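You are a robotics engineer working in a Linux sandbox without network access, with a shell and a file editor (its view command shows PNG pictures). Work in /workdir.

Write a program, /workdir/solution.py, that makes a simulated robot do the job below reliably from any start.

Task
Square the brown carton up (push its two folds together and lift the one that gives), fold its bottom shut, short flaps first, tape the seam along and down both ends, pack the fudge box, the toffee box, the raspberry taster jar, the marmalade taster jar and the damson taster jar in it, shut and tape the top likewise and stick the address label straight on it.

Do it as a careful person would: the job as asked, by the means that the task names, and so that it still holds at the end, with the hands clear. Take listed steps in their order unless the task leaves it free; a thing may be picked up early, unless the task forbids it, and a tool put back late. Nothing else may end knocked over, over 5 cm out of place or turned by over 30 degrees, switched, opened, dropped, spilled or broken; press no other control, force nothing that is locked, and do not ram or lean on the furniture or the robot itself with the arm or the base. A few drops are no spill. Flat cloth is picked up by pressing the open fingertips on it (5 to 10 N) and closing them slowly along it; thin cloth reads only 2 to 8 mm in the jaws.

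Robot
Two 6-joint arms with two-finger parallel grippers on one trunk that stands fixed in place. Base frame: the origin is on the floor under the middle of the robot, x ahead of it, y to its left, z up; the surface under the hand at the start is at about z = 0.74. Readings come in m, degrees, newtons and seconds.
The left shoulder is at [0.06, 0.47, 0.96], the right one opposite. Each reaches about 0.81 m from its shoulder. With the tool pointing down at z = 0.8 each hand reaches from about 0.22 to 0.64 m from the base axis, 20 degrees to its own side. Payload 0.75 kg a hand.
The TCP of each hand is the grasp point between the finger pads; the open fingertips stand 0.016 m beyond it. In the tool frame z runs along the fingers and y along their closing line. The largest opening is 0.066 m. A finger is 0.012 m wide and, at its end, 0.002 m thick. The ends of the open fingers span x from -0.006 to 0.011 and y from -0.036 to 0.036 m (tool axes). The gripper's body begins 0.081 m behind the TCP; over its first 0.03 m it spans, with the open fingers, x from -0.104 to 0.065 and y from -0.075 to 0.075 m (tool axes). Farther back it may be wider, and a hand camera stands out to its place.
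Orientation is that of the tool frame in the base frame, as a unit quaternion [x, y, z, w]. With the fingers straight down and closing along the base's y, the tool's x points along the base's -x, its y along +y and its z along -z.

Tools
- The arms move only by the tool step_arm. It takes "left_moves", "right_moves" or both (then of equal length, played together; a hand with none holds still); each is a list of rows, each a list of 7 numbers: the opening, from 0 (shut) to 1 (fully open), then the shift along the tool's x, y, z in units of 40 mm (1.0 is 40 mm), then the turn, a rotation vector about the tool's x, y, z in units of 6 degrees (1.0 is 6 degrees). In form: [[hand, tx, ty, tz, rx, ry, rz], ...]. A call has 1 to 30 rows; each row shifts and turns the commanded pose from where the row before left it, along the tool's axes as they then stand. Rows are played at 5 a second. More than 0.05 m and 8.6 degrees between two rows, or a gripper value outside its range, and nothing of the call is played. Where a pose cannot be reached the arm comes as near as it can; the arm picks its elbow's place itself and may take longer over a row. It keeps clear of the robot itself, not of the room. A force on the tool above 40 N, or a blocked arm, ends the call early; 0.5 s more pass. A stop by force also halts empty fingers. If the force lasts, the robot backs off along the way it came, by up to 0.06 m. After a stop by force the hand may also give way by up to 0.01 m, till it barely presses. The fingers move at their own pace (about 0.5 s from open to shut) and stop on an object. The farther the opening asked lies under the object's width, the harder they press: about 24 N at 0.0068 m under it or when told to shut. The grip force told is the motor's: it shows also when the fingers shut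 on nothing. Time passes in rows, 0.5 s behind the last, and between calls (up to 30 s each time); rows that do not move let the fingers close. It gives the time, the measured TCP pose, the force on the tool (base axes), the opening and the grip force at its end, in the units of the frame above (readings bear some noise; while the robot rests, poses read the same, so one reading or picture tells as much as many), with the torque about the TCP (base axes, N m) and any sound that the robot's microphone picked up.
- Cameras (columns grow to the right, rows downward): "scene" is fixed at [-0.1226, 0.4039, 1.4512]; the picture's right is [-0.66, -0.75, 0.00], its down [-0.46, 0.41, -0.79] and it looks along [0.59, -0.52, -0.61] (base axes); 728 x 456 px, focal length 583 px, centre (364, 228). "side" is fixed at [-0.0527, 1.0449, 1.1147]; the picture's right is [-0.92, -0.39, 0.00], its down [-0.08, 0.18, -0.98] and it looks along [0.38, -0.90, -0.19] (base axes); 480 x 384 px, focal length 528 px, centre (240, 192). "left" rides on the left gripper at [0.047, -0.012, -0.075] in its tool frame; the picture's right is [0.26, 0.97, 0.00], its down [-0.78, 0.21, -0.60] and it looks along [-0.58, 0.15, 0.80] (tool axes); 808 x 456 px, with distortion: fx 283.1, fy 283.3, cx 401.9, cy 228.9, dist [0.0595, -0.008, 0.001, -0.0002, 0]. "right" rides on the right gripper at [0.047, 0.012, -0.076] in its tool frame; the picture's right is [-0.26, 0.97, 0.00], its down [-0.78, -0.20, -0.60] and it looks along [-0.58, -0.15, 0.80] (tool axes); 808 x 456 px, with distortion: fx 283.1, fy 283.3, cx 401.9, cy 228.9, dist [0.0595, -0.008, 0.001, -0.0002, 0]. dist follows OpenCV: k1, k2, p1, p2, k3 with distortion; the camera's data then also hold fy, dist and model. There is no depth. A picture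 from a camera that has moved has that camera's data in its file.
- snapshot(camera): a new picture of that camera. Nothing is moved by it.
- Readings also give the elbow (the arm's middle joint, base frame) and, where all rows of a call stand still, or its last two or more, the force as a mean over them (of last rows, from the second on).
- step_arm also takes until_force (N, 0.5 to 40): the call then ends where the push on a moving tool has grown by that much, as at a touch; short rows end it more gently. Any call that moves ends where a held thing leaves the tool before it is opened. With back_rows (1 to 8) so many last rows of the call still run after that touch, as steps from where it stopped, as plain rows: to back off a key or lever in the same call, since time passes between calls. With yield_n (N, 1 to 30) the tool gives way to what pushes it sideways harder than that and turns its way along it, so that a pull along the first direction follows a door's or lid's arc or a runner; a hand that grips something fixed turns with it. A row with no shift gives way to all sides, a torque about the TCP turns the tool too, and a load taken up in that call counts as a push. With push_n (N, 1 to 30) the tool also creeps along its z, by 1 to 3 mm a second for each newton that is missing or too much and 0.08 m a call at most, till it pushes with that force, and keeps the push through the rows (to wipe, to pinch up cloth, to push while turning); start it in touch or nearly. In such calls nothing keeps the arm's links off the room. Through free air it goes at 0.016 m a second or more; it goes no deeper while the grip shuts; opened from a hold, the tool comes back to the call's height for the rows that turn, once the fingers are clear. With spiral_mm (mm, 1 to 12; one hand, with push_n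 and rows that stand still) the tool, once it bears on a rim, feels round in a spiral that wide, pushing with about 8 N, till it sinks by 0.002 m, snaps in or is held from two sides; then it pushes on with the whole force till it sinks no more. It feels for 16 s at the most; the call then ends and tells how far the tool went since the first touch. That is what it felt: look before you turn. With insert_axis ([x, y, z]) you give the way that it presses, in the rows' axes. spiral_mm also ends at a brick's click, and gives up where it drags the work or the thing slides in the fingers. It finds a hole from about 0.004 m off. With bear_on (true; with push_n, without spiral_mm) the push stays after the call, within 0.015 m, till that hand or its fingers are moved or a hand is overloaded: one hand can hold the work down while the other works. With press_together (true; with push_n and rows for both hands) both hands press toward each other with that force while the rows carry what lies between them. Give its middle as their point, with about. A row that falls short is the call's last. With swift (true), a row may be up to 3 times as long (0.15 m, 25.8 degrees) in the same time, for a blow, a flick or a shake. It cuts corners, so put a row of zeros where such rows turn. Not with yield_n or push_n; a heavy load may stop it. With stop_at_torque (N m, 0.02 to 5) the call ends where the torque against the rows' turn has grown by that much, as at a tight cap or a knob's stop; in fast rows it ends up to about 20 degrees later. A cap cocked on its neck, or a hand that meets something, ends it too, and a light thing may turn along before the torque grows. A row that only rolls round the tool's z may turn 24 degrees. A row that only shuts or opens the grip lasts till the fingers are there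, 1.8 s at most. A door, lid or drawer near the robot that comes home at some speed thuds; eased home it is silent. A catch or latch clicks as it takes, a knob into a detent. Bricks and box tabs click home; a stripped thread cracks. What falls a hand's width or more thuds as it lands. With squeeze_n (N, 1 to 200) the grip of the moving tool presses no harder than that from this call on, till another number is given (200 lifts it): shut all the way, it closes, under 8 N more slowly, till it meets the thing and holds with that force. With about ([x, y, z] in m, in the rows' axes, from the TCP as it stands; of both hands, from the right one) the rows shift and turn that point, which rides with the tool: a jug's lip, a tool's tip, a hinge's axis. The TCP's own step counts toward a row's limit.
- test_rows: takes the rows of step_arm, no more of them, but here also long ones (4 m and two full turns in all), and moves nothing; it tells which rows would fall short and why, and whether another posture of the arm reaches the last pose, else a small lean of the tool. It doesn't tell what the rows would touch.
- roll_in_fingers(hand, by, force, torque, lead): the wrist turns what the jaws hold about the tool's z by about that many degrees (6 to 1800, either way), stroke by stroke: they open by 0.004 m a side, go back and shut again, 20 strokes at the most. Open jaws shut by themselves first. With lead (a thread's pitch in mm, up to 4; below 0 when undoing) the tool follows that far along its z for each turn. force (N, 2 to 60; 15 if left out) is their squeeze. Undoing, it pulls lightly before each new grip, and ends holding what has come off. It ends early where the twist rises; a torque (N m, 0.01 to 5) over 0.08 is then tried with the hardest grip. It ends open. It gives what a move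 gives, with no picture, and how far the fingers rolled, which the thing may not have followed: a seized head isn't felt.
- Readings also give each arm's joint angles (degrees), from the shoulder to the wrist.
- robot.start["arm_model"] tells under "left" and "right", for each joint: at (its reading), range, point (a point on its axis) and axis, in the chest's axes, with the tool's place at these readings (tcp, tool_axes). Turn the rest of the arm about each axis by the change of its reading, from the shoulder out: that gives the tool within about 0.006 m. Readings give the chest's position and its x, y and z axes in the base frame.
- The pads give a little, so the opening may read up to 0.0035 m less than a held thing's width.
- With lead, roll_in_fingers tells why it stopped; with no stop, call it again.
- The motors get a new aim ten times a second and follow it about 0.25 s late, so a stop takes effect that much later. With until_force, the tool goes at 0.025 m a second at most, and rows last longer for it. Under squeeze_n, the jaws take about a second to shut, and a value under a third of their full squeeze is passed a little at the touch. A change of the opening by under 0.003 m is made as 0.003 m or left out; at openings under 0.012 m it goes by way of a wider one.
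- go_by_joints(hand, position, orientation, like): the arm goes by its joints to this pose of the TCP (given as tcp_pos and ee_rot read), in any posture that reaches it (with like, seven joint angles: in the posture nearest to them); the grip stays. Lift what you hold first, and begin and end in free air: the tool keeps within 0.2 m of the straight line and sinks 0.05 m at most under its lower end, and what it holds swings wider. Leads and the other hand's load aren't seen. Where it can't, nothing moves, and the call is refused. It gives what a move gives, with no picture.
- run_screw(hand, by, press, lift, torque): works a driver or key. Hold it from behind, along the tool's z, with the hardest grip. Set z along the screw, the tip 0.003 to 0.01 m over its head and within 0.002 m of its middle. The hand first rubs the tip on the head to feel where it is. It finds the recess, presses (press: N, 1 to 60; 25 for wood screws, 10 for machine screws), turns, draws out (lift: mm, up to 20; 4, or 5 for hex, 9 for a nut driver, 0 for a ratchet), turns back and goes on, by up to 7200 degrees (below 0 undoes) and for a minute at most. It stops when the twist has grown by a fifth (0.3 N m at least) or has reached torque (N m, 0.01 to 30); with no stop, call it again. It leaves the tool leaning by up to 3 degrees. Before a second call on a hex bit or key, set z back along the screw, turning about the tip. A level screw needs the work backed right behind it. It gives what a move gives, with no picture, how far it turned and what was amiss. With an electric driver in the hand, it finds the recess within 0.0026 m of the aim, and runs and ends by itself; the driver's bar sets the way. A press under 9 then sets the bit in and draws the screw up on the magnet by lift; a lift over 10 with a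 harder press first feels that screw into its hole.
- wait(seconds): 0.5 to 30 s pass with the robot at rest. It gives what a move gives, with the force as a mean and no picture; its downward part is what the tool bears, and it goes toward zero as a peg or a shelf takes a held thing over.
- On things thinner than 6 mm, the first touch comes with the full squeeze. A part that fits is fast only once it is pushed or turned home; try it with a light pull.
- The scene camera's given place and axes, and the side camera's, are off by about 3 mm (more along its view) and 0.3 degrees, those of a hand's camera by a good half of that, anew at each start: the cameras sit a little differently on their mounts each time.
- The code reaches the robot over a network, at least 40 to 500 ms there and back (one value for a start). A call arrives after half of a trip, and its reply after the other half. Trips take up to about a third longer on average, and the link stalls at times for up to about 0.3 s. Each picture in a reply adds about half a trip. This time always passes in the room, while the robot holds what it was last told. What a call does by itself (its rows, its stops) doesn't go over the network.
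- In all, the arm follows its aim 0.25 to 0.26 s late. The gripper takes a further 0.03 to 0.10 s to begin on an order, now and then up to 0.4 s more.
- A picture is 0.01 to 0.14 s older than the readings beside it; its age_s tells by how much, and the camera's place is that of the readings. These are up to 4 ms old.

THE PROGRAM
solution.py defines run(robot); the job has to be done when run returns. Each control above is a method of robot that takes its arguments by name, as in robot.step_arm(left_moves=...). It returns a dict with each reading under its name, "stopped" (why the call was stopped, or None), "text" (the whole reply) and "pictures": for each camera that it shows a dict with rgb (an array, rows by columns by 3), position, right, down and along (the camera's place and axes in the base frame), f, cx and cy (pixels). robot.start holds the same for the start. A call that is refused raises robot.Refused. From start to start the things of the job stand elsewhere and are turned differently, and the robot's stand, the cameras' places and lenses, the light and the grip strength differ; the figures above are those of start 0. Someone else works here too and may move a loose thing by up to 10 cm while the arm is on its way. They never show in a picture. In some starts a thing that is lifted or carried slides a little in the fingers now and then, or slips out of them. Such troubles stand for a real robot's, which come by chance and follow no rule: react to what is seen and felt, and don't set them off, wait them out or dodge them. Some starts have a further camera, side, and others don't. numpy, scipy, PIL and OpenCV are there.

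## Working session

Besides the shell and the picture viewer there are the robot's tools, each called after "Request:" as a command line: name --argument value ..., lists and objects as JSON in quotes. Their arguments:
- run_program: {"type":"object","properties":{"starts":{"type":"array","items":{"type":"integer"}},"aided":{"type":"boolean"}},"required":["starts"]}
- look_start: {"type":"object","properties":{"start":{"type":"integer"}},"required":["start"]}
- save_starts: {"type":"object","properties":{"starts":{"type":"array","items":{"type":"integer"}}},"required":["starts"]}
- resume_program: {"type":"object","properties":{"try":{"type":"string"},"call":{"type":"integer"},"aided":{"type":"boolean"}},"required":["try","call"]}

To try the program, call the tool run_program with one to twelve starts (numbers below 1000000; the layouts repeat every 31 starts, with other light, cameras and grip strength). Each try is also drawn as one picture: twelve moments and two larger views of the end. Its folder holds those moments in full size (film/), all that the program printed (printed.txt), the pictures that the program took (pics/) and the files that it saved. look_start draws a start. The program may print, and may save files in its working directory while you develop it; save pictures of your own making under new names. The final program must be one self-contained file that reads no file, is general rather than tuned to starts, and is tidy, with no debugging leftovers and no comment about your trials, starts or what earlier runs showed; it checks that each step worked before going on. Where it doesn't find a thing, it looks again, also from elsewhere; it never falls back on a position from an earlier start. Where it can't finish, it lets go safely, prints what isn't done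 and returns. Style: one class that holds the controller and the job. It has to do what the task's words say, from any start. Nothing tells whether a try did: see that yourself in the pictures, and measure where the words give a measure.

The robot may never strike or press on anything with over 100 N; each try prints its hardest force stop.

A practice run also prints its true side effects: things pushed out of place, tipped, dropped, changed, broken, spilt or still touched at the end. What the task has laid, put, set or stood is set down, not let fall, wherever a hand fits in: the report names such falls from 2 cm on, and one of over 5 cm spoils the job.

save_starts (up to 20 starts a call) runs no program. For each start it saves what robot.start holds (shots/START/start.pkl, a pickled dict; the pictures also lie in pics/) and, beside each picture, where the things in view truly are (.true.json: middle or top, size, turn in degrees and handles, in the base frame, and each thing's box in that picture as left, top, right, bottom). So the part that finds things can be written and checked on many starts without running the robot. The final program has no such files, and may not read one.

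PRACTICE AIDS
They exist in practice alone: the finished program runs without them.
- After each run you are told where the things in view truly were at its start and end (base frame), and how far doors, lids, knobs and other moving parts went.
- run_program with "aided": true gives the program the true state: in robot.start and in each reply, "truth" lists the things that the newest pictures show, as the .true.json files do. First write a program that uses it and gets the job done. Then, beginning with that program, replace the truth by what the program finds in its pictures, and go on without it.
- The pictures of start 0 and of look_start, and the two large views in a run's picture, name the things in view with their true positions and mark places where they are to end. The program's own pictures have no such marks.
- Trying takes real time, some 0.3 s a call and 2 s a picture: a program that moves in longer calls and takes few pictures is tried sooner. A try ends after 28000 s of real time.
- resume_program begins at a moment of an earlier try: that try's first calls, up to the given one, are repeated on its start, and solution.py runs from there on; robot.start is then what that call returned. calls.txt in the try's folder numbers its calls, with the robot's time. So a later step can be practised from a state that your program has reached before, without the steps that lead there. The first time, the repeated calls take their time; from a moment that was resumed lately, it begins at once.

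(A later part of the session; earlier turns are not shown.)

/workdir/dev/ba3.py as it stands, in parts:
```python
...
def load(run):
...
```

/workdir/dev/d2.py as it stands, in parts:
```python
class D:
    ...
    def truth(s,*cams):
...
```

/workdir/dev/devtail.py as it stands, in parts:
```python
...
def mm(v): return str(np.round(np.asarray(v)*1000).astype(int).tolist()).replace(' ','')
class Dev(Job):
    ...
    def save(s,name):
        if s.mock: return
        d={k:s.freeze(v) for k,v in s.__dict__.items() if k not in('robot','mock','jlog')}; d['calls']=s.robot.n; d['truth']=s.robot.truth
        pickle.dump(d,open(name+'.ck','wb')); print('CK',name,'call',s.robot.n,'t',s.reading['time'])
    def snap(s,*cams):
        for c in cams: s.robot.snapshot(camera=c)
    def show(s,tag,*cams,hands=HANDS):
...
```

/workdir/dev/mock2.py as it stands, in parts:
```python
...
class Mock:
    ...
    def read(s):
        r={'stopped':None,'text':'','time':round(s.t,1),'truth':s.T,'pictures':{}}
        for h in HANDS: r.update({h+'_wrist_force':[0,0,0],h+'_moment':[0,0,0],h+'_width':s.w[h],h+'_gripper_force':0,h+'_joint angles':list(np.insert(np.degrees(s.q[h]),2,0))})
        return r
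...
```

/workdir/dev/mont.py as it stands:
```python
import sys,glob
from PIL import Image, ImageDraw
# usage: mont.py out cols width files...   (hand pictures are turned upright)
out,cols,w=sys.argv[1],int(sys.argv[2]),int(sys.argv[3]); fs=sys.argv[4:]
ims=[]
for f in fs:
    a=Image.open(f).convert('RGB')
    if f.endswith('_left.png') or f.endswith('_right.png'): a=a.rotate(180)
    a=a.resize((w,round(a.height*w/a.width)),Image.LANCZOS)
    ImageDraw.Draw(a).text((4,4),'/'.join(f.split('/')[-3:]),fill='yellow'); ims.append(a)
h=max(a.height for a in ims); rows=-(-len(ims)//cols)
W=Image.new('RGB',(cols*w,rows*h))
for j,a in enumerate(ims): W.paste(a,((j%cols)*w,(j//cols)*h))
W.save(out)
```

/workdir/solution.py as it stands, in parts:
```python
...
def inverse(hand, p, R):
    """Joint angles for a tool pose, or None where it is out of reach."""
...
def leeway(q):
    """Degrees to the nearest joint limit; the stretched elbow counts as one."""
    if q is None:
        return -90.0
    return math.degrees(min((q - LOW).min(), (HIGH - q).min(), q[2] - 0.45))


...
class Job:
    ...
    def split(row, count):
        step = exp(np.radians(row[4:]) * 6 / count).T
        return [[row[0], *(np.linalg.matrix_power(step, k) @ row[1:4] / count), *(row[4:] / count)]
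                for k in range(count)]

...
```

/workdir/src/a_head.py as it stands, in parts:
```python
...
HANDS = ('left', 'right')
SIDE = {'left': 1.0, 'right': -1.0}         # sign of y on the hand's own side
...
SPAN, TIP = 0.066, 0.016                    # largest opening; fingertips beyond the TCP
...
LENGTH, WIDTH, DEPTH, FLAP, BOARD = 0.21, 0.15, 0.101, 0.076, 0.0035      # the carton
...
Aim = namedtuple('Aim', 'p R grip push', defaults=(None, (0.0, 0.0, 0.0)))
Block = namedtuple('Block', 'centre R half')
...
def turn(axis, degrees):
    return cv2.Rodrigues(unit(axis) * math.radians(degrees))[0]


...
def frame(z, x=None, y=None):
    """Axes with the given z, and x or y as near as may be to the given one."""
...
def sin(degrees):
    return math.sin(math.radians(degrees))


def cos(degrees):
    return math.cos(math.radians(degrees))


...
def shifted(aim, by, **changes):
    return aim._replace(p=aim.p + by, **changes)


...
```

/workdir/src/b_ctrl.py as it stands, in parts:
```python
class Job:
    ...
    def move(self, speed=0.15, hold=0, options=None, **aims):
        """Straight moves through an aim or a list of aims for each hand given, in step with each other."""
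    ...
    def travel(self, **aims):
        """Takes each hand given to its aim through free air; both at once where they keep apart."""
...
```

```bash
cd /workdir; cat src/e_carton.py; cat dev/devtail.py; cat dev/b.sh; cat /tmp/x.py
```

```text
    # ---------------------------------------------------------------- the carton

    def edge_aim(self, hand, y, z, push=(0, 0, 0)):
        """Shut fingers leaning so that one edge of their tips leads toward the carton, that edge at y, z."""
        if hand == 'left':
            R, edge = frame([0, -sin(45), -cos(45)], x=-X), np.array([0.003, -0.002, TIP])
        else:
            R, edge = frame([0, sin(38), -cos(38)], x=-Y), np.array([-0.004, 0, TIP])
        return Aim(np.array([self.work[0], y, z]) - R @ edge, R, 0.0, push)

    def fold_aims(self, hinge, opened, force):
        """Both hands on the folds of the carton, opened by so many degrees; `hinge` is the edge it stands on."""
        right, left = min(opened, 84), max(0, opened - 84)
        near = np.array([0, hinge + LENGTH * cos(left), TABLE + BOARD + LENGTH * sin(left)])
        far = np.array([0, hinge - WIDTH * cos(right), TABLE + BOARD + WIDTH * sin(right)])
        push = unit(near - far) * force
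        return self.edge_aim('left', *near[1:], -push), self.edge_aim('right', *far[1:], push)

    def bend(self, hinge, first, last, force):
        aims = [self.fold_aims(hinge, a, force(a)) for a in np.linspace(first, last, 2 + int(abs(last - first) / 5))]
        return self.move(0.07, left=[a for a, _ in aims], right=[b for _, b in aims])

    def clamp_aims(self, centre, yaw, pitch, lean=0, apart=0.0, force=0.0):
        """Open fingertips on both short walls; at pitch 0 the line through the tips is level."""
        aims, along = {}, turn(Z, yaw) @ Y
        for h in HANDS:
            s = SIDE[h]
            R = turn(Z, yaw) @ turn(Y, pitch) @ turn(X, s * lean) @ frame(-s * Y, x=-Z)
            edge = np.array([np.interp(lean, [-3, 3], [0.010, -0.004]), 0, TIP])
            aims[h] = Aim(centre + s * along * (LENGTH / 2 + BOARD + apart) - R @ edge, R, 1.0, -s * along * force)
        return aims

    def poke_aims(self, centre, yaw, apart=0.0, force=0.0):
        """Shut fingertips on the middle of both short walls."""
        aims, along = {}, turn(Z, yaw) @ Y
        for h in HANDS:
            s = SIDE[h]
            R = turn(Z, yaw * 0.4) @ frame([0, -s * sin(45), -cos(45)], x=s * Y)
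            tip = centre + s * along * (LENGTH / 2 + BOARD + apart)
            aims[h] = Aim(tip - R @ [-0.004, 0, TIP], R, 0.0, -s * along * force)
        return aims

    def on_carton(self, along, across, up):
        """A point given from the middle of the carton's rim: along the seam, across it and up."""
        return self.rim + turn(Z, self.yaw) @ [across, along, up]

    def short_flap_aims(self, angle, force):
        """Shut fingertips on both short flaps when these are folded in by the angle."""
        aims, Q, r = {}, turn(Z, self.yaw), 0.05
        for h in HANDS:
            s, lean = SIDE[h], np.interp(angle, [0, 90, 125], [45, 25, 13])
            R = Q @ turn(Y, -15) @ frame([0, -s * sin(lean), -cos(lean)], x=-X)
            tip = self.on_carton(s * (LENGTH / 2 - r * sin(angle) + 0.005 * cos(angle)), 0.012,
                                 r * cos(angle) + 0.005 * sin(angle) - 0.004)
            aims[h] = Aim(tip - R @ [0.003, 0, TIP], R, 0.0, -force * Q @ [0, s * cos(angle), sin(angle)])
        return aims

    def long_flap_aims(self, angle, force):
        """Open fingertips on both long flaps when these are folded in by the angle."""
        aims, Q, r = {}, turn(Z, self.yaw), 0.055
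        for h, lean, edge in (('left', 35, 0.010), ('right', 45, -0.004)):
            s = SIDE[h]
            edge = np.interp(angle + lean, [80, 100], [edge, 0.006 - edge])
            R = Q @ frame([-s * sin(lean), 0, -cos(lean)], x=-X)
            tip = self.on_carton(0, s * (WIDTH / 2 - r * sin(angle) + BOARD * cos(angle)),
                                 r * cos(angle) + BOARD * sin(angle))
            aims[h] = Aim(tip - R @ [edge, 0, TIP], R, 1.0, -force * Q @ [s * cos(angle), 0, sin(angle)])
        return aims

    def sweep(self, speed, poses, **more):
        """Both hands through a list of aims for the two."""
        return self.move(speed, **{h: [pose[h] for pose in poses] for h in HANDS}, **more)

    def finger_aim(self, hand, point, push=(0, 0, 0), grip=0.0):
        """Fingertips at a point, the tool leaning toward its shoulder no more than the reach needs."""
        out = unit((point - shoulder(hand)) * [1, 1, 0])
        frames = [frame(out * sin(tilt) - Z * cos(tilt), x=-out - Z) for tilt in range(0, 55, 3)]
        aims = [Aim(point - R @ [0.003, 0, TIP], R, grip, push) for R in frames]
        return max(aims, key=lambda a: min(leeway(inverse(hand, a.p, a.R)), 12) - a.R[2, 2])

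    def slide_flat(self, centre, yaw, goal):
        """Draws the flat carton to the goal, square to the robot, under a fingertip of each hand."""
        def spots(t, height, force):
            middle, along = centre + (goal - centre) * t, turn(Z, yaw * (1 - t)) @ Y
            return {h: self.finger_aim(h, middle + along * SIDE[h] * 0.13 + Z * height, -Z * force) for h in HANDS}
        self.travel(**spots(0, 0.05, 0))
        self.move(0.08, **spots(0, 0.008, 0))
        self.move(hold=1, **spots(0, 0.008, 7))
        self.move(0.08, hold=1, **spots(1, 0.008, 7))
        self.move(**spots(1, 0.008, 0))
        self.move(**spots(1, 0.06, 0))


# ------------------------------------------------------------------ dev harness
import pickle, os, sys
sys.path.insert(0,'/workdir/dev')
np.set_printoptions(suppress=True,precision=4,linewidth=200)
class Count:
    def __init__(s,robot): s.r=robot; s.n=0; s.start=robot.start; s.Refused=robot.Refused; s.truth={t['name']:t for t in robot.start.get('truth',[])}
    def __getattr__(s,name):
        f=getattr(s.r,name)
        def g(**kw):
            s.n+=1; r=f(**kw)
            if name=='snapshot': s.truth.update({t['name']:t for t in r.get('truth',[])}); s.fresh={t['name']:t for t in r.get('truth',[])}
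            elif name=='step_arm':
                ex=[l for l in r['text'].split('\n') if l and not l.startswith(('time','left_','right_','chest','left joints','right joints'))]
                if ex: print('   !',s.n,r['time'],' '.join(ex)[:260])
            return r
        return g
def mm(v): return str(np.round(np.asarray(v)*1000).astype(int).tolist()).replace(' ','')
class Dev(Job):
    def __init__(s,robot,start=None,ck=None):
        super().__init__(Count(robot)); s.mock=type(robot).__name__=='Mock'; s.jlog=[]
        if start is not None:
            from cal0 import CAL
            for h in HANDS: s.offset[h]=np.radians(CAL[start][h][0]); s.aim[h]=Aim(*s.pose(h),1.0)
        if ck:
            d=pickle.load(open(f'/workdir/runs/{ck}.ck','rb')); s.robot.n=d.pop('calls'); s.robot.truth=d.pop('truth')
            for k,v in d.items(): setattr(s,k,s.thaw(v))
            if s.mock: robot.set(s.command,s.aim); s.reading=robot.read()
    def freeze(s,v):
        if isinstance(v,tuple) and hasattr(v,'_fields'): return ('@',type(v).__name__,[s.freeze(x) for x in v])
        if isinstance(v,dict): return {k:s.freeze(x) for k,x in v.items()}
        if isinstance(v,list): return [s.freeze(x) for x in v]
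        return v
    def thaw(s,v):
        if isinstance(v,tuple) and len(v)==3 and isinstance(v[0],str) and v[0]=='@': return globals()[v[1]](*[s.thaw(x) for x in v[2]])
        if isinstance(v,dict): return {k:s.thaw(x) for k,x in v.items()}
        if isinstance(v,list): return [s.thaw(x) for x in v]
        return v
    def save(s,name):
        if s.mock: return
        d={k:s.freeze(v) for k,v in s.__dict__.items() if k not in('robot','mock','jlog')}; d['calls']=s.robot.n; d['truth']=s.robot.truth
        pickle.dump(d,open(name+'.ck','wb')); print('CK',name,'call',s.robot.n,'t',s.reading['time'])
    def snap(s,*cams):
        for c in cams: s.robot.snapshot(camera=c)
    def show(s,tag,*cams,hands=HANDS):
        o=str(tag)
        for h in hands: o+=f" {h[0]}{mm(s.point(h,Z*TIP))} b{mm(s.behind(h))} F{mm(np.array(s.reading[h+'_wrist_force'])/1000)}"+(f" w{s.width(h)*1000:.1f}" if 0.002<s.width(h)<0.064 else '')
        T={}
        for c in cams: s.snap(c); T.update(s.robot.fresh)
        if T:
            o+=' |'
            for n,t in sorted(T.items()):
                if 'now' in t and 'carton' in n and abs(t['now'])>0.6 and 'back wall' not in n: o+=f" {'w' if 'wall' in n else ''.join(w[0] for w in n.split()[2:4])}={t['now']:.0f}"
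            for n in ('brown carton','red tape gun')[:1+getattr(s,'showgun',0)]:
                c=T.get(n)
                if c: o+=f" {n.split()[-1][0]}{mm(c['centre'])} y{c['yaw']:.0f} t{c['tilt']}"
        print(o); s.jlog.append({h:(s.command[h],s.joints(h),s.offset[h],s.lag[h],s.aim[h].push,s.reading[h+'_wrist_force']) for h in HANDS})
        if not s.mock: pickle.dump(s.jlog,open('jlog.pkl','wb'))
        return s.robot.truth
#!/bin/sh
# dev build: src + harness + stdin, then a dry run
cd /workdir; cat src/*.py dev/devtail.py > solution.py; cat >> solution.py; python3 dev/mock2.py $1 2>&1 | tail -16
def run(robot):
    j=Dev(robot,ck='023_start0/stood'); z=TABLE+FLAP+DEPTH/2
    c=np.array([0.369,0.001,z]); g=np.array([0.36,-0.02,z]); C=j.clamp_aims
    P=j.poke_aims; j.blocks['carton']=Block(c,np.eye(3),np.array([0.08,0.11,0.127])); j.travel(**P(c,0,0.03))
    j.sweep(0.05,[P(c,0),P(c,0,force=6)]+[P(c+(g-c)*t,45*t,force=6) for t in (0.25,0.5,0.75,1)],hold=1); j.show('yawed','scene')
    j.sweep(0.05,[P(g,45),P(g,45,apart=0.025)])
    j.blocks['carton']=Block(g,turn(Z,45),np.array([0.08,0.11,0.127])); j.rim=g+Z*DEPTH/2; j.yaw=45
    j.travel(**j.short_flap_aims(-25,0)); j.show('s-25','scene'); j.save('yawed')
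    for A in ((0,20,40,60,80,95),(110,120),(135,)):
        j.sweep(0.05,[j.short_flap_aims(a,4) for a in A],hold=1); j.show(A[-1],'scene')
    j.sweep(0.05,[j.short_flap_aims(135,9)],hold=8); j.show('hard','scene')
    j.sweep(0.06,[j.short_flap_aims(a,0) for a in (120,100,80,60)]); j.show('rel','scene')
    j.move(**{h:shifted(j.aim[h],Z*0.07+turn(Z,45)@Y*SIDE[h]*0.03) for h in HANDS}); j.save('short')
    j.travel(**j.long_flap_aims(-18,0)); j.show('l-18','scene')
    for A in ((0,15,30),(45,60),(75,90)):
        j.sweep(0.05,[j.long_flap_aims(a,4) for a in A],hold=1); j.show(A[-1],'scene')
    j.sweep(0.05,[j.long_flap_aims(92,9)],hold=8); j.show('hard','scene'); j.save('long')
    j.sweep(0.06,[j.long_flap_aims(a,0) for a in (80,60,40,20)]); j.show('rel','scene')
```

Request:
resume_program --try "023_start0" --call 69 --aided true

```text
start 0: the program ran to its end; ended at 179 s after 31 calls; force stops 0; side effects: jam carton front bottom is still touched; picture: runs/024_start0/film.png
truly, at the start (base frame, m): brown carton middle [0.42, -0.065, 0.742], turned -90.0 degrees; fudge box middle [0.609, -0.219, 0.754], turned -16.0 degrees; brown carton inside top [0.375, -0.065, 0.818], turned -90.0 degrees; toffee box middle [0.613, -0.3, 0.757], turned 19.0 degrees; raspberry taster jar middle [0.332, 0.106, 0.761], turned 81.0 degrees; marmalade taster jar middle [0.483, 0.091, 0.761], turned -70.0 degrees; damson taster jar middle [0.345, 0.172, 0.761], turned -23.0 degrees; address label middle [0.63, 0.07, 0.815], turned -90.0 degrees; brown carton back bottom flap middle [0.331, -0.215, 0.751], turned to 0.0 degrees (shut 90.0, open 0.0); brown carton back wall middle [0.42, -0.215, 0.751], turned to 178.0 degrees (shut 90.0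, open 0.0); brown carton left bottom flap middle [0.335, -0.035, 0.748], turned to 0.0 degrees (shut 90.0, open 0.0); brown carton back top flap middle [0.509, -0.215, 0.751], turned to 0.0 degrees (shut 90.0, open 0.0); brown carton front bottom flap middle [0.331, -0.065, 0.742], turned to 0.0 degrees (shut 90.0, open 0.0); brown carton left wall middle [0.42, -0.035, 0.748], turned to 2.0 degrees (shut 90.0, open 0.0); brown carton front top flap middle [0.509, -0.065, 0.742], turned to 0.0 degrees (shut 90.0, open 0.0); brown carton left top flap middle [0.505, -0.035, 0.748], turned to 0.0 degrees (shut 90.0, open 0.0)
truly, at the end (base frame, m): brown carton middle [0.297, 0.002, 0.867], turned -42.0 degrees; fudge box middle [0.609, -0.219, 0.754], turned -16.0 degrees; brown carton inside top [0.348, 0.06, 0.911], turned -42.0 degrees; toffee box middle [0.613, -0.3, 0.757], turned 19.0 degrees; raspberry taster jar middle [0.366, 0.44, 0.761], turned 137.0 degrees; marmalade taster jar middle [0.438, 0.443, 0.761], turned -34.0 degrees; damson taster jar middle [0.298, 0.44, 0.761], turned 16.0 degrees; address label middle [0.63, 0.07, 0.815], turned -90.0 degrees; brown carton front bottom flap middle [0.296, 0.002, 0.955], turned to -1.9 degrees (shut 90.0, open 0.0); brown carton back bottom flap middle [0.406, 0.109, 0.955], turned to 1.5 degrees (shut 90.0, open 0.0); brown carton back wall middle [0.407, 0.11, 0.866], turned to 93.7 degrees (shut 90.0, open 0.0); brown carton right bottom flap middle [0.439, -0.023, 0.95], turned to -16.1 degrees (shut 90.0, open 0.0); brown carton right wall middle [0.431, -0.015, 0.866], turned to 86.3 degrees (shut 90.0, open 0.0); brown carton left bottom flap middle [0.296, 0.104, 0.931], turned to 62.5 degrees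 (shut 90.0, open 0.0); brown carton front top flap middle [0.297, 0.002, 0.778], turned to -0.8 degrees (shut 90.0, open 0.0); brown carton back top flap middle [0.406, 0.11, 0.778], turned to 1.4 degrees (shut 90.0, open 0.0)
truly, parts that move: brown carton back bottom flap turns from 90 (shut) to 0 (open) degrees: 0 at the start, 0 to 5.5 on the way, 1.5 at the end; brown carton back wall turns from 90 (shut) to 0 (open) degrees: 178 at the start, 45 to 178 on the way, 93.7 at the end; brown carton left bottom flap turns from 90 (shut) to 0 (open) degrees: 0 at the start, 0 to 111.3 on the way, 62.5 at the end; brown carton back top flap turns from 90 (shut) to 0 (open) degrees: 0 at the start, 0 to 4.5 on the way, 1.4 at the end; brown carton front bottom flap turns from 90 (shut) to 0 (open) degrees: 0 at the start, -1.9 to 6.2 on the way, -1.9 at the end; brown carton left wall turns from 90 (shut) to 0 (open) degrees: 2 at the start, 2 to 135 on the way, 86.3 at the end; brown carton front top flap turns from 90 (shut) to 0 (open) degrees: 0 at the start, -3 to 0.2 on the way, -0.8 at the end; brown carton left top flap turns from 90 (shut) to 0 (open) degrees: 0 at the start, 0 to 0 on the way, 0 at the end
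yawed l[286,62,862] b[-4,-2,1] F[0,3,-2] r[437,-98,865] b[1,-1,-2] F[-7,-10,2] | w=90 w=90 c[283,-82,866] y-49 t90
s-25 l[280,82,959] b[-2,1,-2] F[1,-1,-6] r[463,-102,953] b[0,0,4] F[-11,-5,0] | w=90 w=90 c[284,-84,866] y-49 t90
CK yawed call 77 t 146.5
95 l[331,31,909] b[1,-2,6] F[-4,9,1] r[410,-55,900] b[-1,7,15] F[13,11,-1] | lb=82 w=91 rb=2 w=91 c[253,-57,867] y-46 t90
120 l[329,35,888] b[0,-3,5] F[-1,7,1] r[422,-58,901] b[-10,6,-7] F[7,5,15] | bt=2 lb=95 w=90 rb=6 w=90 c[252,-52,866] y-46 t90
135 l[325,43,875] b[-1,-6,7] F[3,-1,2] r[427,-55,901] b[-10,-1,-19] F[7,6,29] | bt=4 lb=109 w=90 rb=6 w=90 c[254,-49,866] y-46 t90
hard l[311,48,865] b[13,-11,17] F[2,-3,4] r[464,-101,879] b[-47,44,3] F[12,-2,15] | bt=2 lb=111 w=93 rb=-47 w=93 c[247,-42,866] y-46 t90
rel l[326,37,940] b[-1,-1,3] F[5,-13,-1] r[418,-56,940] b[-2,1,3] F[-12,-9,-2] | bt=1 lb=63 w=92 rb=-16 w=92 c[250,-42,866] y-46 t90
CK short call 88 t 160.9
l-18 l[433,52,963] b[0,1,-1] F[-4,3,0] r[295,-90,962] b[-4,1,3] F[-4,-7,0] | bt=1 lb=63 rb=-16 w=91 c[252,-41,866] y-45 t90
30 l[435,47,953] b[-33,-25,7] F[31,-5,4] r[312,-56,953] b[10,-1,11] F[-15,-19,2] | bb=6 bt=3 fb=6 lb=63 w=90 rb=-16 w=90 c[279,-25,866] y-42 t90
   ! 93 170.1 stops so far: 1 stopped in row 5 (left hand): the arm was blocked (hand on something outside); the commanded pose is now the measured one
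60 l[455,63,936] b[0,0,0] F[8,-4,0] r[320,-39,936] b[0,0,0] F[4,10,-3] | bb=3 bt=1 fb=2 lb=63 w=90 rb=-16 w=90 c[293,-9,866] y-43 t90
   ! 95 173.0 stops so far: 2 stopped in row 10 (left hand): the arm was blocked (hand on something outside); the commanded pose is now the measured one
90 l[457,69,928] b[0,0,0] F[11,-5,2] r[321,-34,930] b[0,0,0] F[0,-2,-1] | bb=2 bt=2 fb=2 lb=63 w=90 rb=-16 w=90 c[296,-6,866] y-42 t90
   ! 97 176.1 stops so far: 3 stopped in row 11 (left hand): the arm was blocked (hand on something outside); the commanded pose is now the measured one
hard l[460,75,912] b[0,0,0] F[14,-9,4] r[326,-30,916] b[0,0,0] F[0,-1,0] | bb=2 bt=4 fb=2 ft=-2 lb=63 rb=-16 w=89 c[299,0,866] y-42 t90
CK long call 98 t 176.1
   ! 99 178.8 stops so far: 4 stopped in row 10 (left hand): the arm was blocked (hand on something outside); the commanded pose is now the measured one
rel l[461,74,920] b[0,0,0] F[15,-10,2] r[326,-31,917] b[0,0,0] F[-1,-3,-1] | bb=2 bt=1 fb=-2 ft=-1 lb=62 w=86 rb=-16 w=86 c[297,3,867] y-42 t90
```

View /workdir/runs/024_start0/film.png

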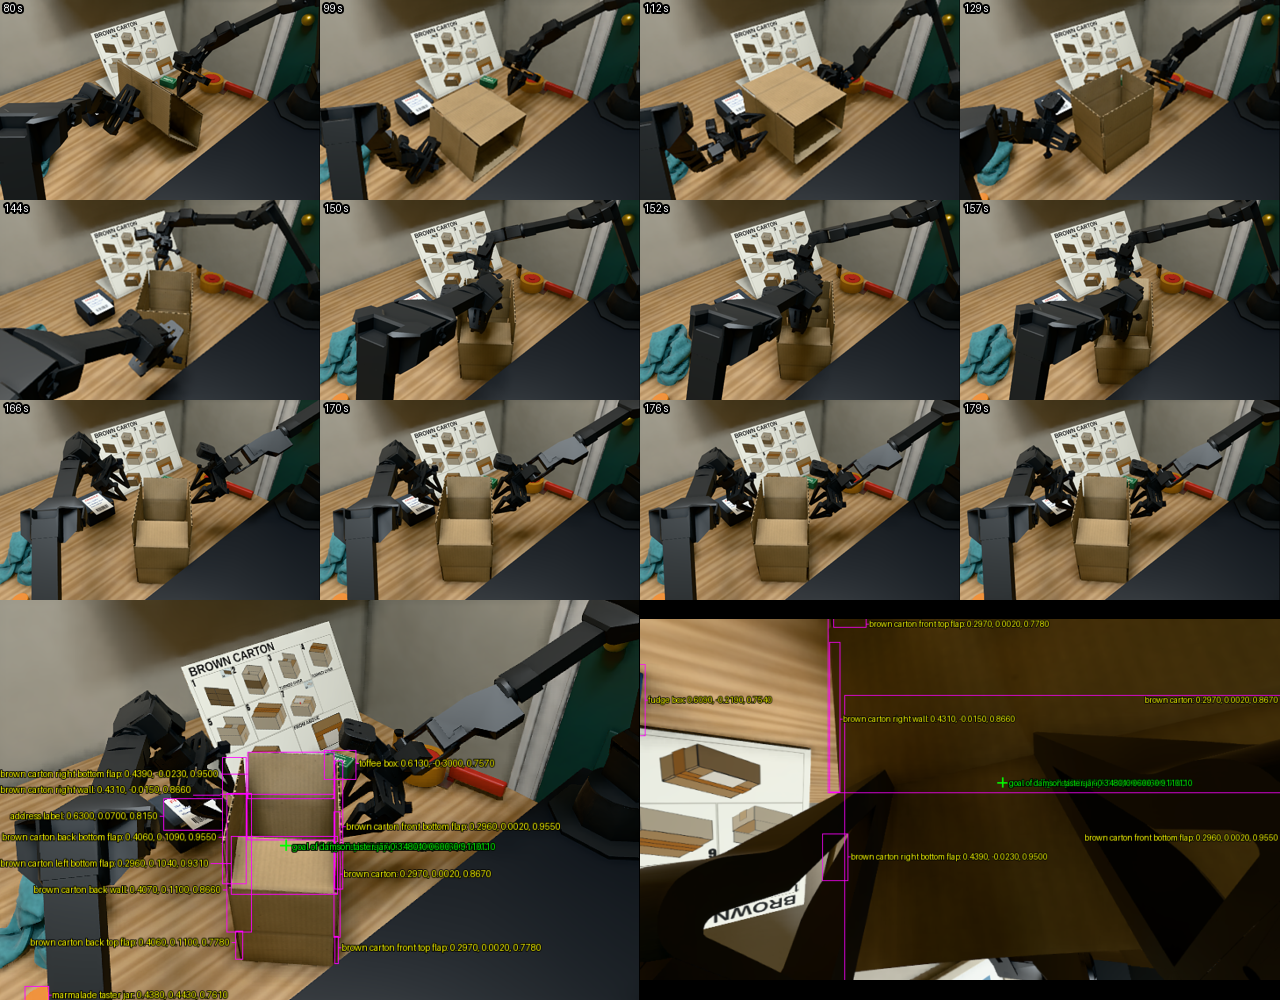

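```bash
cd /workdir; cat dev/last.sh dev/crop.py; ls runs/024_start0/pics | tail -30
```

```text
#!/bin/sh
# last.sh cols width [sed range]: montage of the newest run's pictures
cd /workdir; r=$(ls -dt runs/*/ | head -1); echo $r; tail -1 $r/calls.txt
python3 dev/mont.py pics/a.png $1 $2 $(ls $r/pics/*.png | grep -v 000_ | sed -n "${3:-1,\$}p")
import sys,glob,os
from PIL import Image, ImageDraw
# crop.py cam x0 y0 x1 y1 cols width [first last]: crops of the newest run's pictures of one camera
r=sorted(glob.glob('/workdir/runs/*/'))[-1] if 'RUN' not in os.environ else '/workdir/runs/'+os.environ['RUN']+'/'
cam=sys.argv[1]; box=tuple(map(int,sys.argv[2:6])); cols,w=int(sys.argv[6]),int(sys.argv[7])
fs=[f for f in sorted(glob.glob(r+f'pics/*_{cam}.png')) if '000_' not in f.split('/')[-1][:4]]
if len(sys.argv)>8: fs=fs[int(sys.argv[8]):int(sys.argv[9]) or None]
h=round(w*(box[3]-box[1])/(box[2]-box[0])); W=Image.new('RGB',(cols*w,h*-(-len(fs)//cols)))
for j,f in enumerate(fs):
    a=Image.open(f).convert('RGB'); a=a.rotate(180) if cam in('left','right') else a
    a=a.crop(box).resize((w,h),Image.BICUBIC).point(lambda v:255*(v/255)**0.8); ImageDraw.Draw(a).text((3,3),f.split('/')[-1],fill='yellow'); W.paste(a,(j%cols*w,j//cols*h))
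W.save('/workdir/pics/a.png'); print(r,len(fs),open(r+'calls.txt').read().split('\n')[-2])
090_side.json
090_side.png
095_scene.json
095_scene.png
100_scene.json
100_scene.png
102_scene.json
102_scene.png
104_scene.json
104_scene.png
106_scene.json
106_scene.png
108_scene.json
108_scene.png
110_scene.json
110_scene.png
113_scene.json
113_scene.png
115_scene.json
115_scene.png
117_scene.json
117_scene.png
119_scene.json
119_scene.png
121_scene.json
121_scene.png
123_scene.json
123_scene.png
```

```bash
cd /workdir; python3 dev/crop.py scene 100 40 580 456 4 400 -12 0; cat runs/024_start0/calls.txt | tail -32 | cut -c1-150
```

```text
/workdir/runs/024_start0/ 12 100 179.0 s snapshot
69 121.9 s snapshot
70 128.9 s step_arm
71 130.6 s step_arm
72 135.1 s step_arm
73 135.2 s snapshot
74 137.0 s step_arm
75 143.8 s step_arm
76 146.5 s step_arm
77 146.7 s snapshot
78 150.3 s step_arm
79 150.4 s snapshot
80 152.0 s step_arm
81 152.2 s snapshot
82 153.6 s step_arm
83 153.8 s snapshot
84 156.6 s step_arm
85 156.8 s snapshot
86 159.3 s step_arm
87 159.5 s snapshot
88 160.9 s step_arm
89 165.8 s step_arm
90 166.0 s snapshot
91 168.2 s step_arm
92 168.4 s snapshot
93 170.1 s step_arm
94 170.3 s snapshot
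95 173.0 s step_arm
96 173.2 s snapshot
97 176.1 s step_arm
98 176.2 s snapshot
99 178.8 s step_arm
100 179.0 s snapshot
```

View /workdir/pics/a.png

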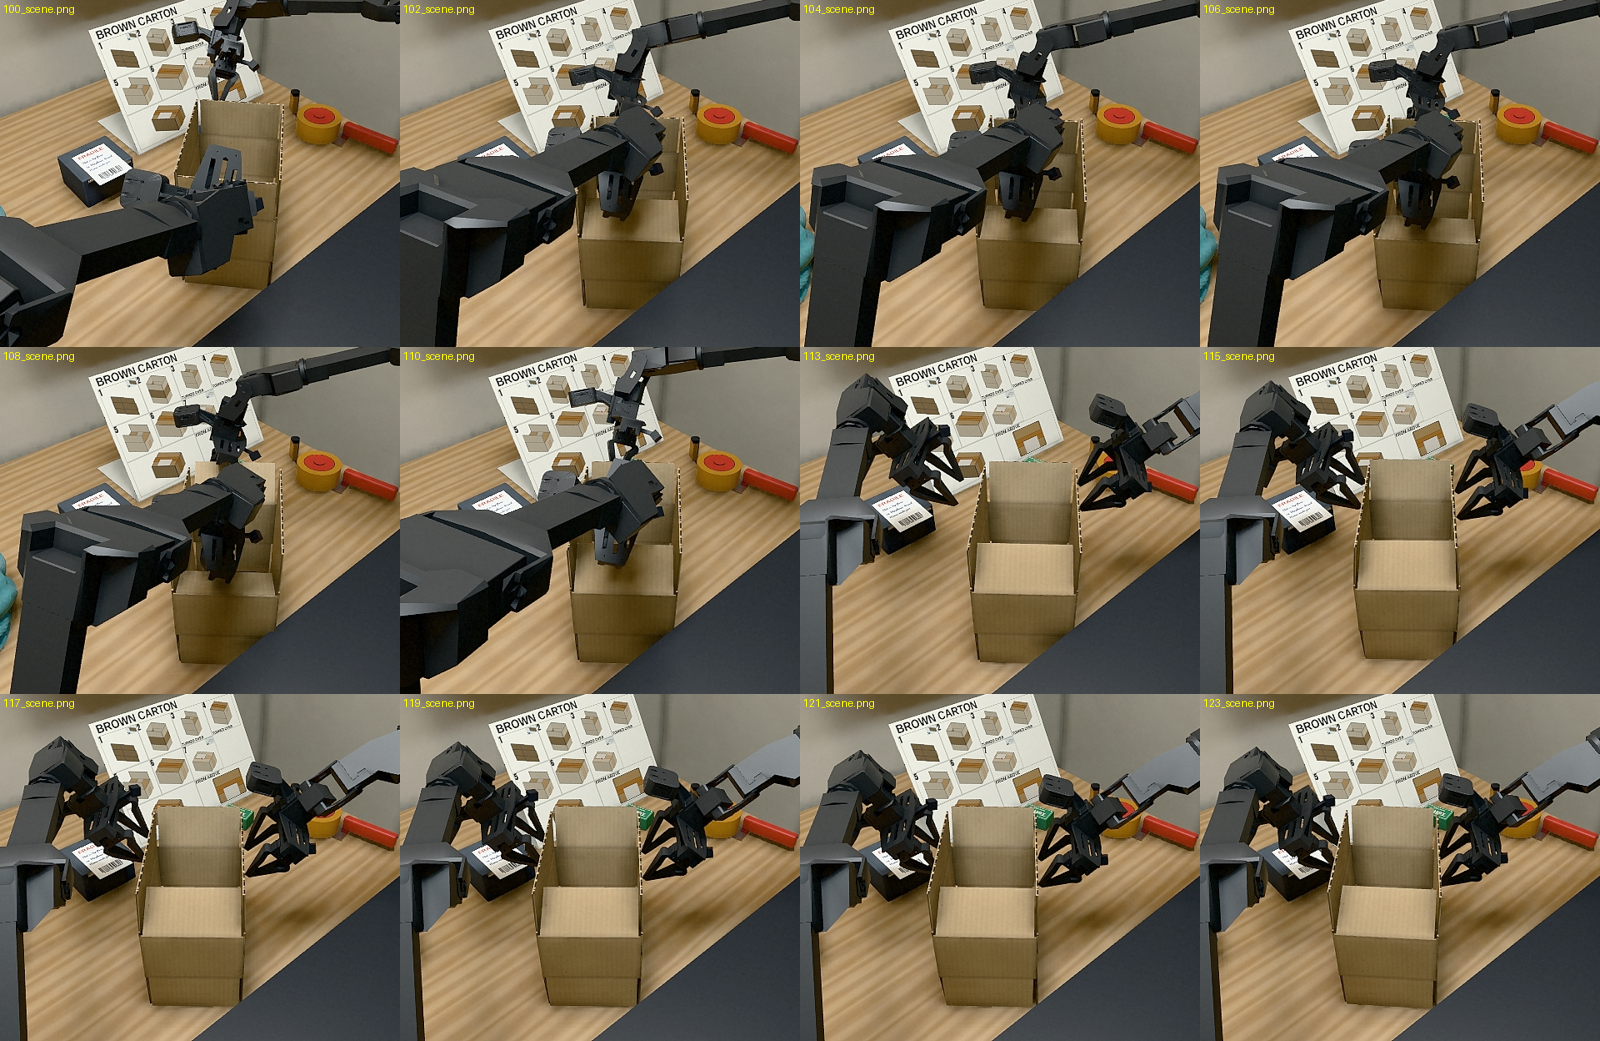

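```bash
cd /workdir
python3 - <<'EOF'
import pickle,numpy as np
for ck in ('023_start0/stood','024_start0/yawed'):
    d=pickle.load(open(f'/workdir/runs/{ck}.ck','rb'))
    for n,t in d['truth'].items():
        if 'carton' in n: print(ck,n,{k:v for k,v in t.items() if k not in('name','box')})
EOF
```

```text
023_start0/stood brown carton {'centre': [0.292, 0.001, 0.866], 'size': [0.21, 0.101, 0.004], 'yaw': -89.0, 'tilt': 90, 'foot_top_z': [0.816, 0.917]}
023_start0/stood brown carton inside {'top': [0.368, 0.002, 0.911], 'size': [0.198, 0.138], 'yaw': -89.0}
023_start0/stood brown carton back bottom flap {'centre': [0.292, -0.043, 0.976], 'handles': [[0.262, -0.065, 0.951]], 'moves': 'turns', 'axis': [-0.01, -0.67, -0.75], 'pivot': [0.33, -0.042, 0.975], 'now': 0.0, 'shut_open': [90.0, 0.0]}
023_start0/stood brown carton back wall {'centre': [0.445, 0.003, 0.866], 'moves': 'turns', 'axis': [0.0, 0.0, 1.0], 'pivot': [0.444, -0.102, 0.866], 'now': 89.9, 'shut_open': [90.0, 0.0]}
023_start0/stood brown carton left bottom flap {'centre': [0.368, 0.109, 0.951], 'handles': [[0.392, 0.109, 0.981]], 'moves': 'turns', 'axis': [1.0, 0.01, 0.0], 'pivot': [0.368, 0.109, 0.913], 'now': 0.0, 'shut_open': [90.0, 0.0]}
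023_start0/stood brown carton back top flap {'centre': [0.445, 0.003, 0.778], 'handles': [[0.445, 0.003, 0.748]], 'moves': 'turns', 'axis': [-0.01, 1.0, 0.0], 'pivot': [0.445, 0.003, 0.816], 'now': 0.0, 'shut_open': [90.0, 0.0]}
023_start0/stood brown carton front bottom flap {'centre': [0.286, 0.003, 0.742], 'handles': [[0.256, 0.037, 0.742]], 'moves': 'turns', 'axis': [-0.01, 1.0, 0.0], 'pivot': [0.324, 0.003, 0.742], 'now': 0.0, 'shut_open': [90.0, 0.0]}
023_start0/stood brown carton left wall {'centre': [0.368, 0.109, 0.866], 'moves': 'turns', 'axis': [0.0, 0.0, 1.0], 'pivot': [0.443, 0.108, 0.866], 'now': 90.1, 'shut_open': [90.0, 0.0]}
023_start0/stood brown carton front top flap {'centre': [0.292, 0.001, 0.778], 'handles': [[0.292, 0.001, 0.748]], 'moves': 'turns', 'axis': [0.01, -1.0, 0.0], 'pivot': [0.292, 0.001, 0.816], 'now': 0.2, 'shut_open': [90.0, 0.0]}
023_start0/stood brown carton left top flap {'centre': [0.368, 0.109, 0.782], 'handles': [[0.368, 0.109, 0.752]], 'moves': 'turns', 'axis': [-1.0, -0.01, 0.0], 'pivot': [0.368, 0.109, 0.82], 'now': 0.0, 'shut_open': [90.0, 0.0]}
023_start0/stood brown carton right bottom flap {'centre': [0.369, -0.105, 0.951], 'handles': [[0.345, -0.105, 0.981]], 'moves': 'turns', 'axis': [-1.0, -0.01, 0.0], 'pivot': [0.369, -0.105, 0.913], 'now': -0.0, 'shut_open': [90.0, 0.0]}
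023_start0/stood brown carton right wall {'centre': [0.37, -0.105, 0.866], 'moves': 'turns', 'axis': [0.0, 0.0, 1.0], 'pivot': [0.294, -0.104, 0.866], 'now': 90.1, 'shut_open': [90.0, 0.0]}
024_start0/yawed brown carton {'centre': [0.284, -0.084, 0.866], 'size': [0.21, 0.101, 0.004], 'yaw': -49.0, 'tilt': 90, 'foot_top_z': [0.816, 0.917]}
024_start0/yawed brown carton inside {'top': [0.341, -0.032, 0.911], 'size': [0.198, 0.138], 'yaw': -49.0}
024_start0/yawed brown carton back bottom flap {'centre': [0.399, 0.018, 0.955], 'handles': [[0.422, -0.007, 0.985]], 'moves': 'turns', 'axis': [0.66, -0.75, 0.0], 'pivot': [0.399, 0.018, 0.917], 'now': 0.0, 'shut_open': [90.0, 0.0]}
024_start0/yawed brown carton back wall {'centre': [0.399, 0.018, 0.866], 'moves': 'turns', 'axis': [0.0, 0.0, 1.0], 'pivot': [0.467, -0.062, 0.866], 'now': 90.0, 'shut_open': [90.0, 0.0]}
024_start0/yawed brown carton left bottom flap {'centre': [0.271, 0.048, 0.951], 'handles': [[0.289, 0.063, 0.981]], 'moves': 'turns', 'axis': [0.75, 0.66, 0.0], 'pivot': [0.271, 0.048, 0.913], 'now': 0.0, 'shut_open': [90.0, 0.0]}
024_start0/yawed brown carton back top flap {'centre': [0.399, 0.018, 0.778], 'handles': [[0.399, 0.018, 0.748]], 'moves': 'turns', 'axis': [-0.66, 0.75, 0.0], 'pivot': [0.399, 0.018, 0.816], 'now': 0.0, 'shut_open': [90.0, 0.0]}
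024_start0/yawed brown carton front bottom flap {'centre': [0.284, -0.084, 0.955], 'handles': [[0.262, -0.058, 0.985]], 'moves': 'turns', 'axis': [-0.66, 0.75, 0.0], 'pivot': [0.284, -0.084, 0.917], 'now': 0.0, 'shut_open': [90.0, 0.0]}
024_start0/yawed brown carton left wall {'centre': [0.271, 0.048, 0.866], 'moves': 'turns', 'axis': [0.0, 0.0, 1.0], 'pivot': [0.329, 0.096, 0.866], 'now': 90.0, 'shut_open': [90.0, 0.0]}
024_start0/yawed brown carton front top flap {'centre': [0.284, -0.083, 0.778], 'handles': [[0.284, -0.083, 0.748]], 'moves': 'turns', 'axis': [0.66, -0.75, 0.0], 'pivot': [0.284, -0.084, 0.816], 'now': 0.2, 'shut_open': [90.0, 0.0]}
024_start0/yawed brown carton left top flap {'centre': [0.271, 0.048, 0.782], 'handles': [[0.271, 0.048, 0.752]], 'moves': 'turns', 'axis': [-0.75, -0.66, 0.0], 'pivot': [0.271, 0.048, 0.82], 'now': 0.0, 'shut_open': [90.0, 0.0]}
024_start0/yawed brown carton right bottom flap {'centre': [0.412, -0.113, 0.951], 'handles': [[0.394, -0.129, 0.981]], 'moves': 'turns', 'axis': [-0.75, -0.66, 0.0], 'pivot': [0.412, -0.113, 0.913], 'now': -0.0, 'shut_open': [90.0, 0.0]}
024_start0/yawed brown carton right wall {'centre': [0.413, -0.113, 0.866], 'moves': 'turns', 'axis': [0.0, 0.0, 1.0], 'pivot': [0.355, -0.161, 0.866], 'now': 90.0, 'shut_open': [90.0, 0.0]}
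024_start0/yawed brown carton right top flap {'centre': [0.412, -0.113, 0.782], 'handles': [[0.412, -0.113, 0.752]], 'moves': 'turns', 'axis': [0.75, 0.66, 0.0], 'pivot': [0.412, -0.113, 0.82], 'now': 0.0, 'shut_open': [90.0, 0.0]}
```

```bash
cd /workdir; python3 - <<'EOF'
import re
s=open('src/e_carton.py').read()
a=s.index('    def short_flap_aims'); b=s.index('    def sweep')
new='''    def outward(self, hand, short):
        """Direction and distance from the middle of the short or long wall that this hand works on."""
        return turn(Z, self.yaw) @ (Y if short else X) * SIDE[hand], (LENGTH if short else WIDTH) / 2

    def flap_aim(self, hand, short, angle, force=0.0, radius=0.05):
        """Fingertips on the outside of a flap that is folded in by the angle."""
        out, half = self.outward(hand, short)
        along, normal = Z * cos(angle) - out * sin(angle), out * cos(angle) + Z * sin(angle)
        point = self.rim + out * half + along * radius + normal * BOARD
        if short:
            lean = np.interp(angle, [0, 90, 125], [45, 25, 13])
            R = turn(Z, self.yaw) @ turn(Y, -15) @ frame([0, -SIDE[hand] * sin(lean), -cos(lean)], x=-X)
            point += turn(Z, self.yaw) @ X * 0.012 - Z * 0.004 + normal * 0.0015
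            return Aim(point - R @ [0.003, 0, TIP], R, 0.0, -force * normal)
        lean = {'left': 35, 'right': 45}[hand]
        R = frame(-out * sin(lean) - Z * cos(lean), x=-SIDE[hand] * out)
        edge = 0.003 + 0.007 * SIDE[hand] * np.interp(angle + lean, [80, 100], [1, -1])
        return Aim(point - R @ [edge, 0, TIP], R, 1.0, -force * normal)

    def brace_aim(self, hand, short, apart=0.0, force=0.0):
        """Fingertips on a wall just under the rim."""
        aim, out = self.flap_aim(hand, short, 0, force, -0.014), self.outward(hand, short)[0]
        return shifted(aim, out * apart)

    def fold(self, hand, short, last):
        """Folds one flap in while the other hand keeps the carton from sliding away."""
        other, force = HANDS[hand == 'left'], 4 if short else 5
        self.travel(**{hand: self.flap_aim(hand, short, -25), other: self.brace_aim(other, short, 0.02)})
        angles = [-6, 0, *np.arange(15, last, 15), last]
        forces = [0] + [force] * (len(angles) - 1)
        self.move(0.06, hold=3, **{hand: [self.flap_aim(hand, short, a, f) for a, f in zip(angles, forces)],
                                   other: [self.brace_aim(other, short, 0, max(0, f * cos(a)))
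                                           for a, f in zip(angles, forces)]})

    def let_up(self, hand, short, last):
        other = HANDS[hand == 'left']
        way = [self.flap_aim(hand, short, a) for a in (last, last - 30, last - 60)]
        way.append(shifted(way[-1], Z * 0.04))
        self.move(0.1, **{hand: way, other: [self.brace_aim(other, short, d) for d in (0, 0, 0, 0.03)]})

'''
open('src/e_carton.py','w').write(s[:a]+new+s[b:])
s=open('dev/devtail.py').read()
s+='''    def true_carton(s,look=True):
        if look and not s.mock: s.snap('scene')
        t=s.robot.truth['brown carton inside']; yaw=(t['yaw']+90+90)%180-90
        s.rim=np.array([t['top'][0],t['top'][1],t['top'][2]+0.006]); s.yaw=yaw
        s.blocks['carton']=Block(s.rim-Z*DEPTH/2,turn(Z,yaw),np.array([0.08,0.11,0.127])); print('carton',mm(s.rim),yaw)
'''
open('dev/devtail.py','w').write(s)
EOF
dev/b.sh 0 <<'EOF'
def run(robot):
    j=Dev(robot,ck='024_start0/yawed'); j.true_carton(False)
    for h in ('right','left'):
        j.fold(h,True,140); j.show(h,'scene'); j.let_up(h,True,140); j.show('up','scene')
    j.save('short'); j.true_carton(False)
    for h in ('right','left'):
        j.fold(h,False,96); j.show(h,'scene'); j.let_up(h,False,96); j.show('up','scene')
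    j.save('long')
EOF
```

```text
Traceback (most recent call last):
  File "/workdir/dev/mock2.py", line 34, in <module>
    with contextlib.redirect_stdout(buf): G['run'](m)
                                          ~~~~~~~~^^^
  File "/workdir/solution.py", line 518, in run
    j.fold(h,True,140); j.show(h,'scene'); j.let_up(h,True,140); j.show('up','scene')
    ~~~~~~^^^^^^^^^^^^
  File "/workdir/solution.py", line 415, in fold
    self.travel(**{hand: self.flap_aim(hand, short, -25), other: self.brace_aim(other, short, 0.02)})
    ~~~~~~~~~~~^^^^^^^^^^^^^^^^^^^^^^^^^^^^^^^^^^^^^^^^^^^^^^^^^^^^^^^^^^^^^^^^^^^^^^^^^^^^^^^^^^^^^^
  File "/workdir/solution.py", line 329, in travel
    there = {h: self.solve(h, a) for h, a in aims.items()}
                ~~~~~~~~~~^^^^^^
  File "/workdir/solution.py", line 193, in solve
    raise RuntimeError(f'the {hand} hand cannot reach {np.round(aim.p, 3)}')
RuntimeError: the left hand cannot reach [0.257 0.083 0.911]
```

```bash
cd /workdir; cat > /tmp/t.py <<'EOF'
import sys; sys.path.insert(0,'/workdir/dev')
exec(open('/workdir/solution.py').read().split('def run(robot)')[0])
class F: pass
j=Job.__new__(Job); j.rim=np.array([0.341,-0.032,0.917]); j.yaw=41
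for rim,yaw in (([0.341,-0.032,0.917],41),([0.38,-0.02,0.917],45),([0.38,-0.02,0.84],45)):
  j.rim=np.array(rim); j.yaw=yaw
  for h in HANDS:
    for short in (True,False):
        L=[j.brace_aim(h,short,0.02),j.brace_aim(h,short,0)]+[j.flap_aim(h,short,a) for a in (-25,0,45,90,140 if short else 95)]
        print(h,short,[ (round(leeway(inverse(h,a.p,a.R)))) for a in L], [np.degrees(inverse(h,a.p,a.R)).round().astype(int).tolist() for a in L[:1]+L[-1:]])
EOF
python3 /tmp/t.py
```

```text
left True [-3, 0, 17, 21, 33, 42, 38] [[76, 7, 126, -75, 30, 173], [68, 28, 84, -21, 62, 117]]
left False [13, 15, 2, 4, 12, 18, 17] [[38, 53, 41, 34, 93, 79], [46, 49, 45, 35, 89, 86]]
right True [31, 32, 35, 37, 41, 41, 40] [[25, 35, 80, 49, 75, -40], [45, 26, 88, 15, 51, -6]]
right False [12, 11, 18, 18, 16, 12, 11] [[72, 1, 132, -75, 22, 97], [65, 10, 114, -52, 21, 68]]
left True [-2, 1, 17, 22, 34, 43, 36] [[72, 8, 124, -74, 30, 172], [64, 30, 81, -21, 63, 116]]
left False [8, 11, -90, -90, 3, 12, 13] [[34, 56, 34, 34, 96, 81], [42, 52, 38, 35, 91, 88]]
right True [18, 20, 21, 23, 29, 32, 31] [[25, 48, 56, 47, 85, -35], [42, 35, 73, 16, 59, -11]]
right False [3, 3, 10, 11, 11, 7, 7] [[63, 4, 128, -72, 13, 84], [59, 14, 108, -36, 17, 45]]
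left True [12, 8, -10, -3, 24, 33, 29] [[72, 20, 127, -100, 29, -158], [64, 37, 85, -23, 53, 121]]
left False [6, 7, 9, 11, 12, 11, 11] [[34, 60, 42, 34, 86, 74], [42, 55, 47, 35, 81, 81]]
right True [12, 14, 17, 19, 25, 26, 25] [[25, 54, 59, 48, 78, -42], [42, 41, 78, 18, 49, -15]]
right False [7, 5, 2, 2, 1, 0, 0] [[63, 17, 131, -132, 17, 146], [59, 23, 112, -86, 10, 96]]
```

```bash
cd /workdir; python3 - <<'EOF'
s=open('src/e_carton.py').read()
s=s.replace("lean = np.interp(angle, [0, 90, 125], [45, 25, 13])","lean = np.interp(angle, [0, 90, 125], [45 - 9 * (hand == 'left'), 25, 13])")
open('src/e_carton.py','w').write(s)
EOF
dev/b.sh 0 <<'EOF'
def run(robot):
    j=Dev(robot,ck='024_start0/yawed'); j.true_carton(False)
    for h in ('right','left'):
        j.fold(h,True,140); j.show(h,'scene'); j.let_up(h,True,140); j.show('up','scene')
    j.true_carton(False); j.save('short'); 
    for h in ('right','left'):
        j.fold(h,False,96); j.show(h,'scene'); j.let_up(h,False,96); j.show('up','scene')
    j.save('long')
EOF
```

```text
mock ok 47 s
MOCK: limit left call 12 [ 42.  55.  18.  36. 109.  91.]
```

```bash
cd /workdir; sed -i 's/self.flap_aim(hand, short, -25), other/self.flap_aim(hand, short, -25 if short else -16), other/' src/e_carton.py
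dev/b.sh 0 <<'EOF'
def run(robot):
    j=Dev(robot,ck='024_start0/yawed'); j.true_carton(False)
    for h in ('right','left'):
        j.fold(h,True,140); j.show(h,'scene'); j.let_up(h,True,140); j.show('up','scene')
    j.true_carton(False); j.save('short'); 
    for h in ('right','left'):
        j.fold(h,False,96); j.show(h,'scene'); j.let_up(h,False,96); j.show('up','scene')
    j.save('long')
EOF
```

```text
mock ok 52 s
MOCK: limit left call 13 [ 42.  55.  18.  36. 109.  91.]
```

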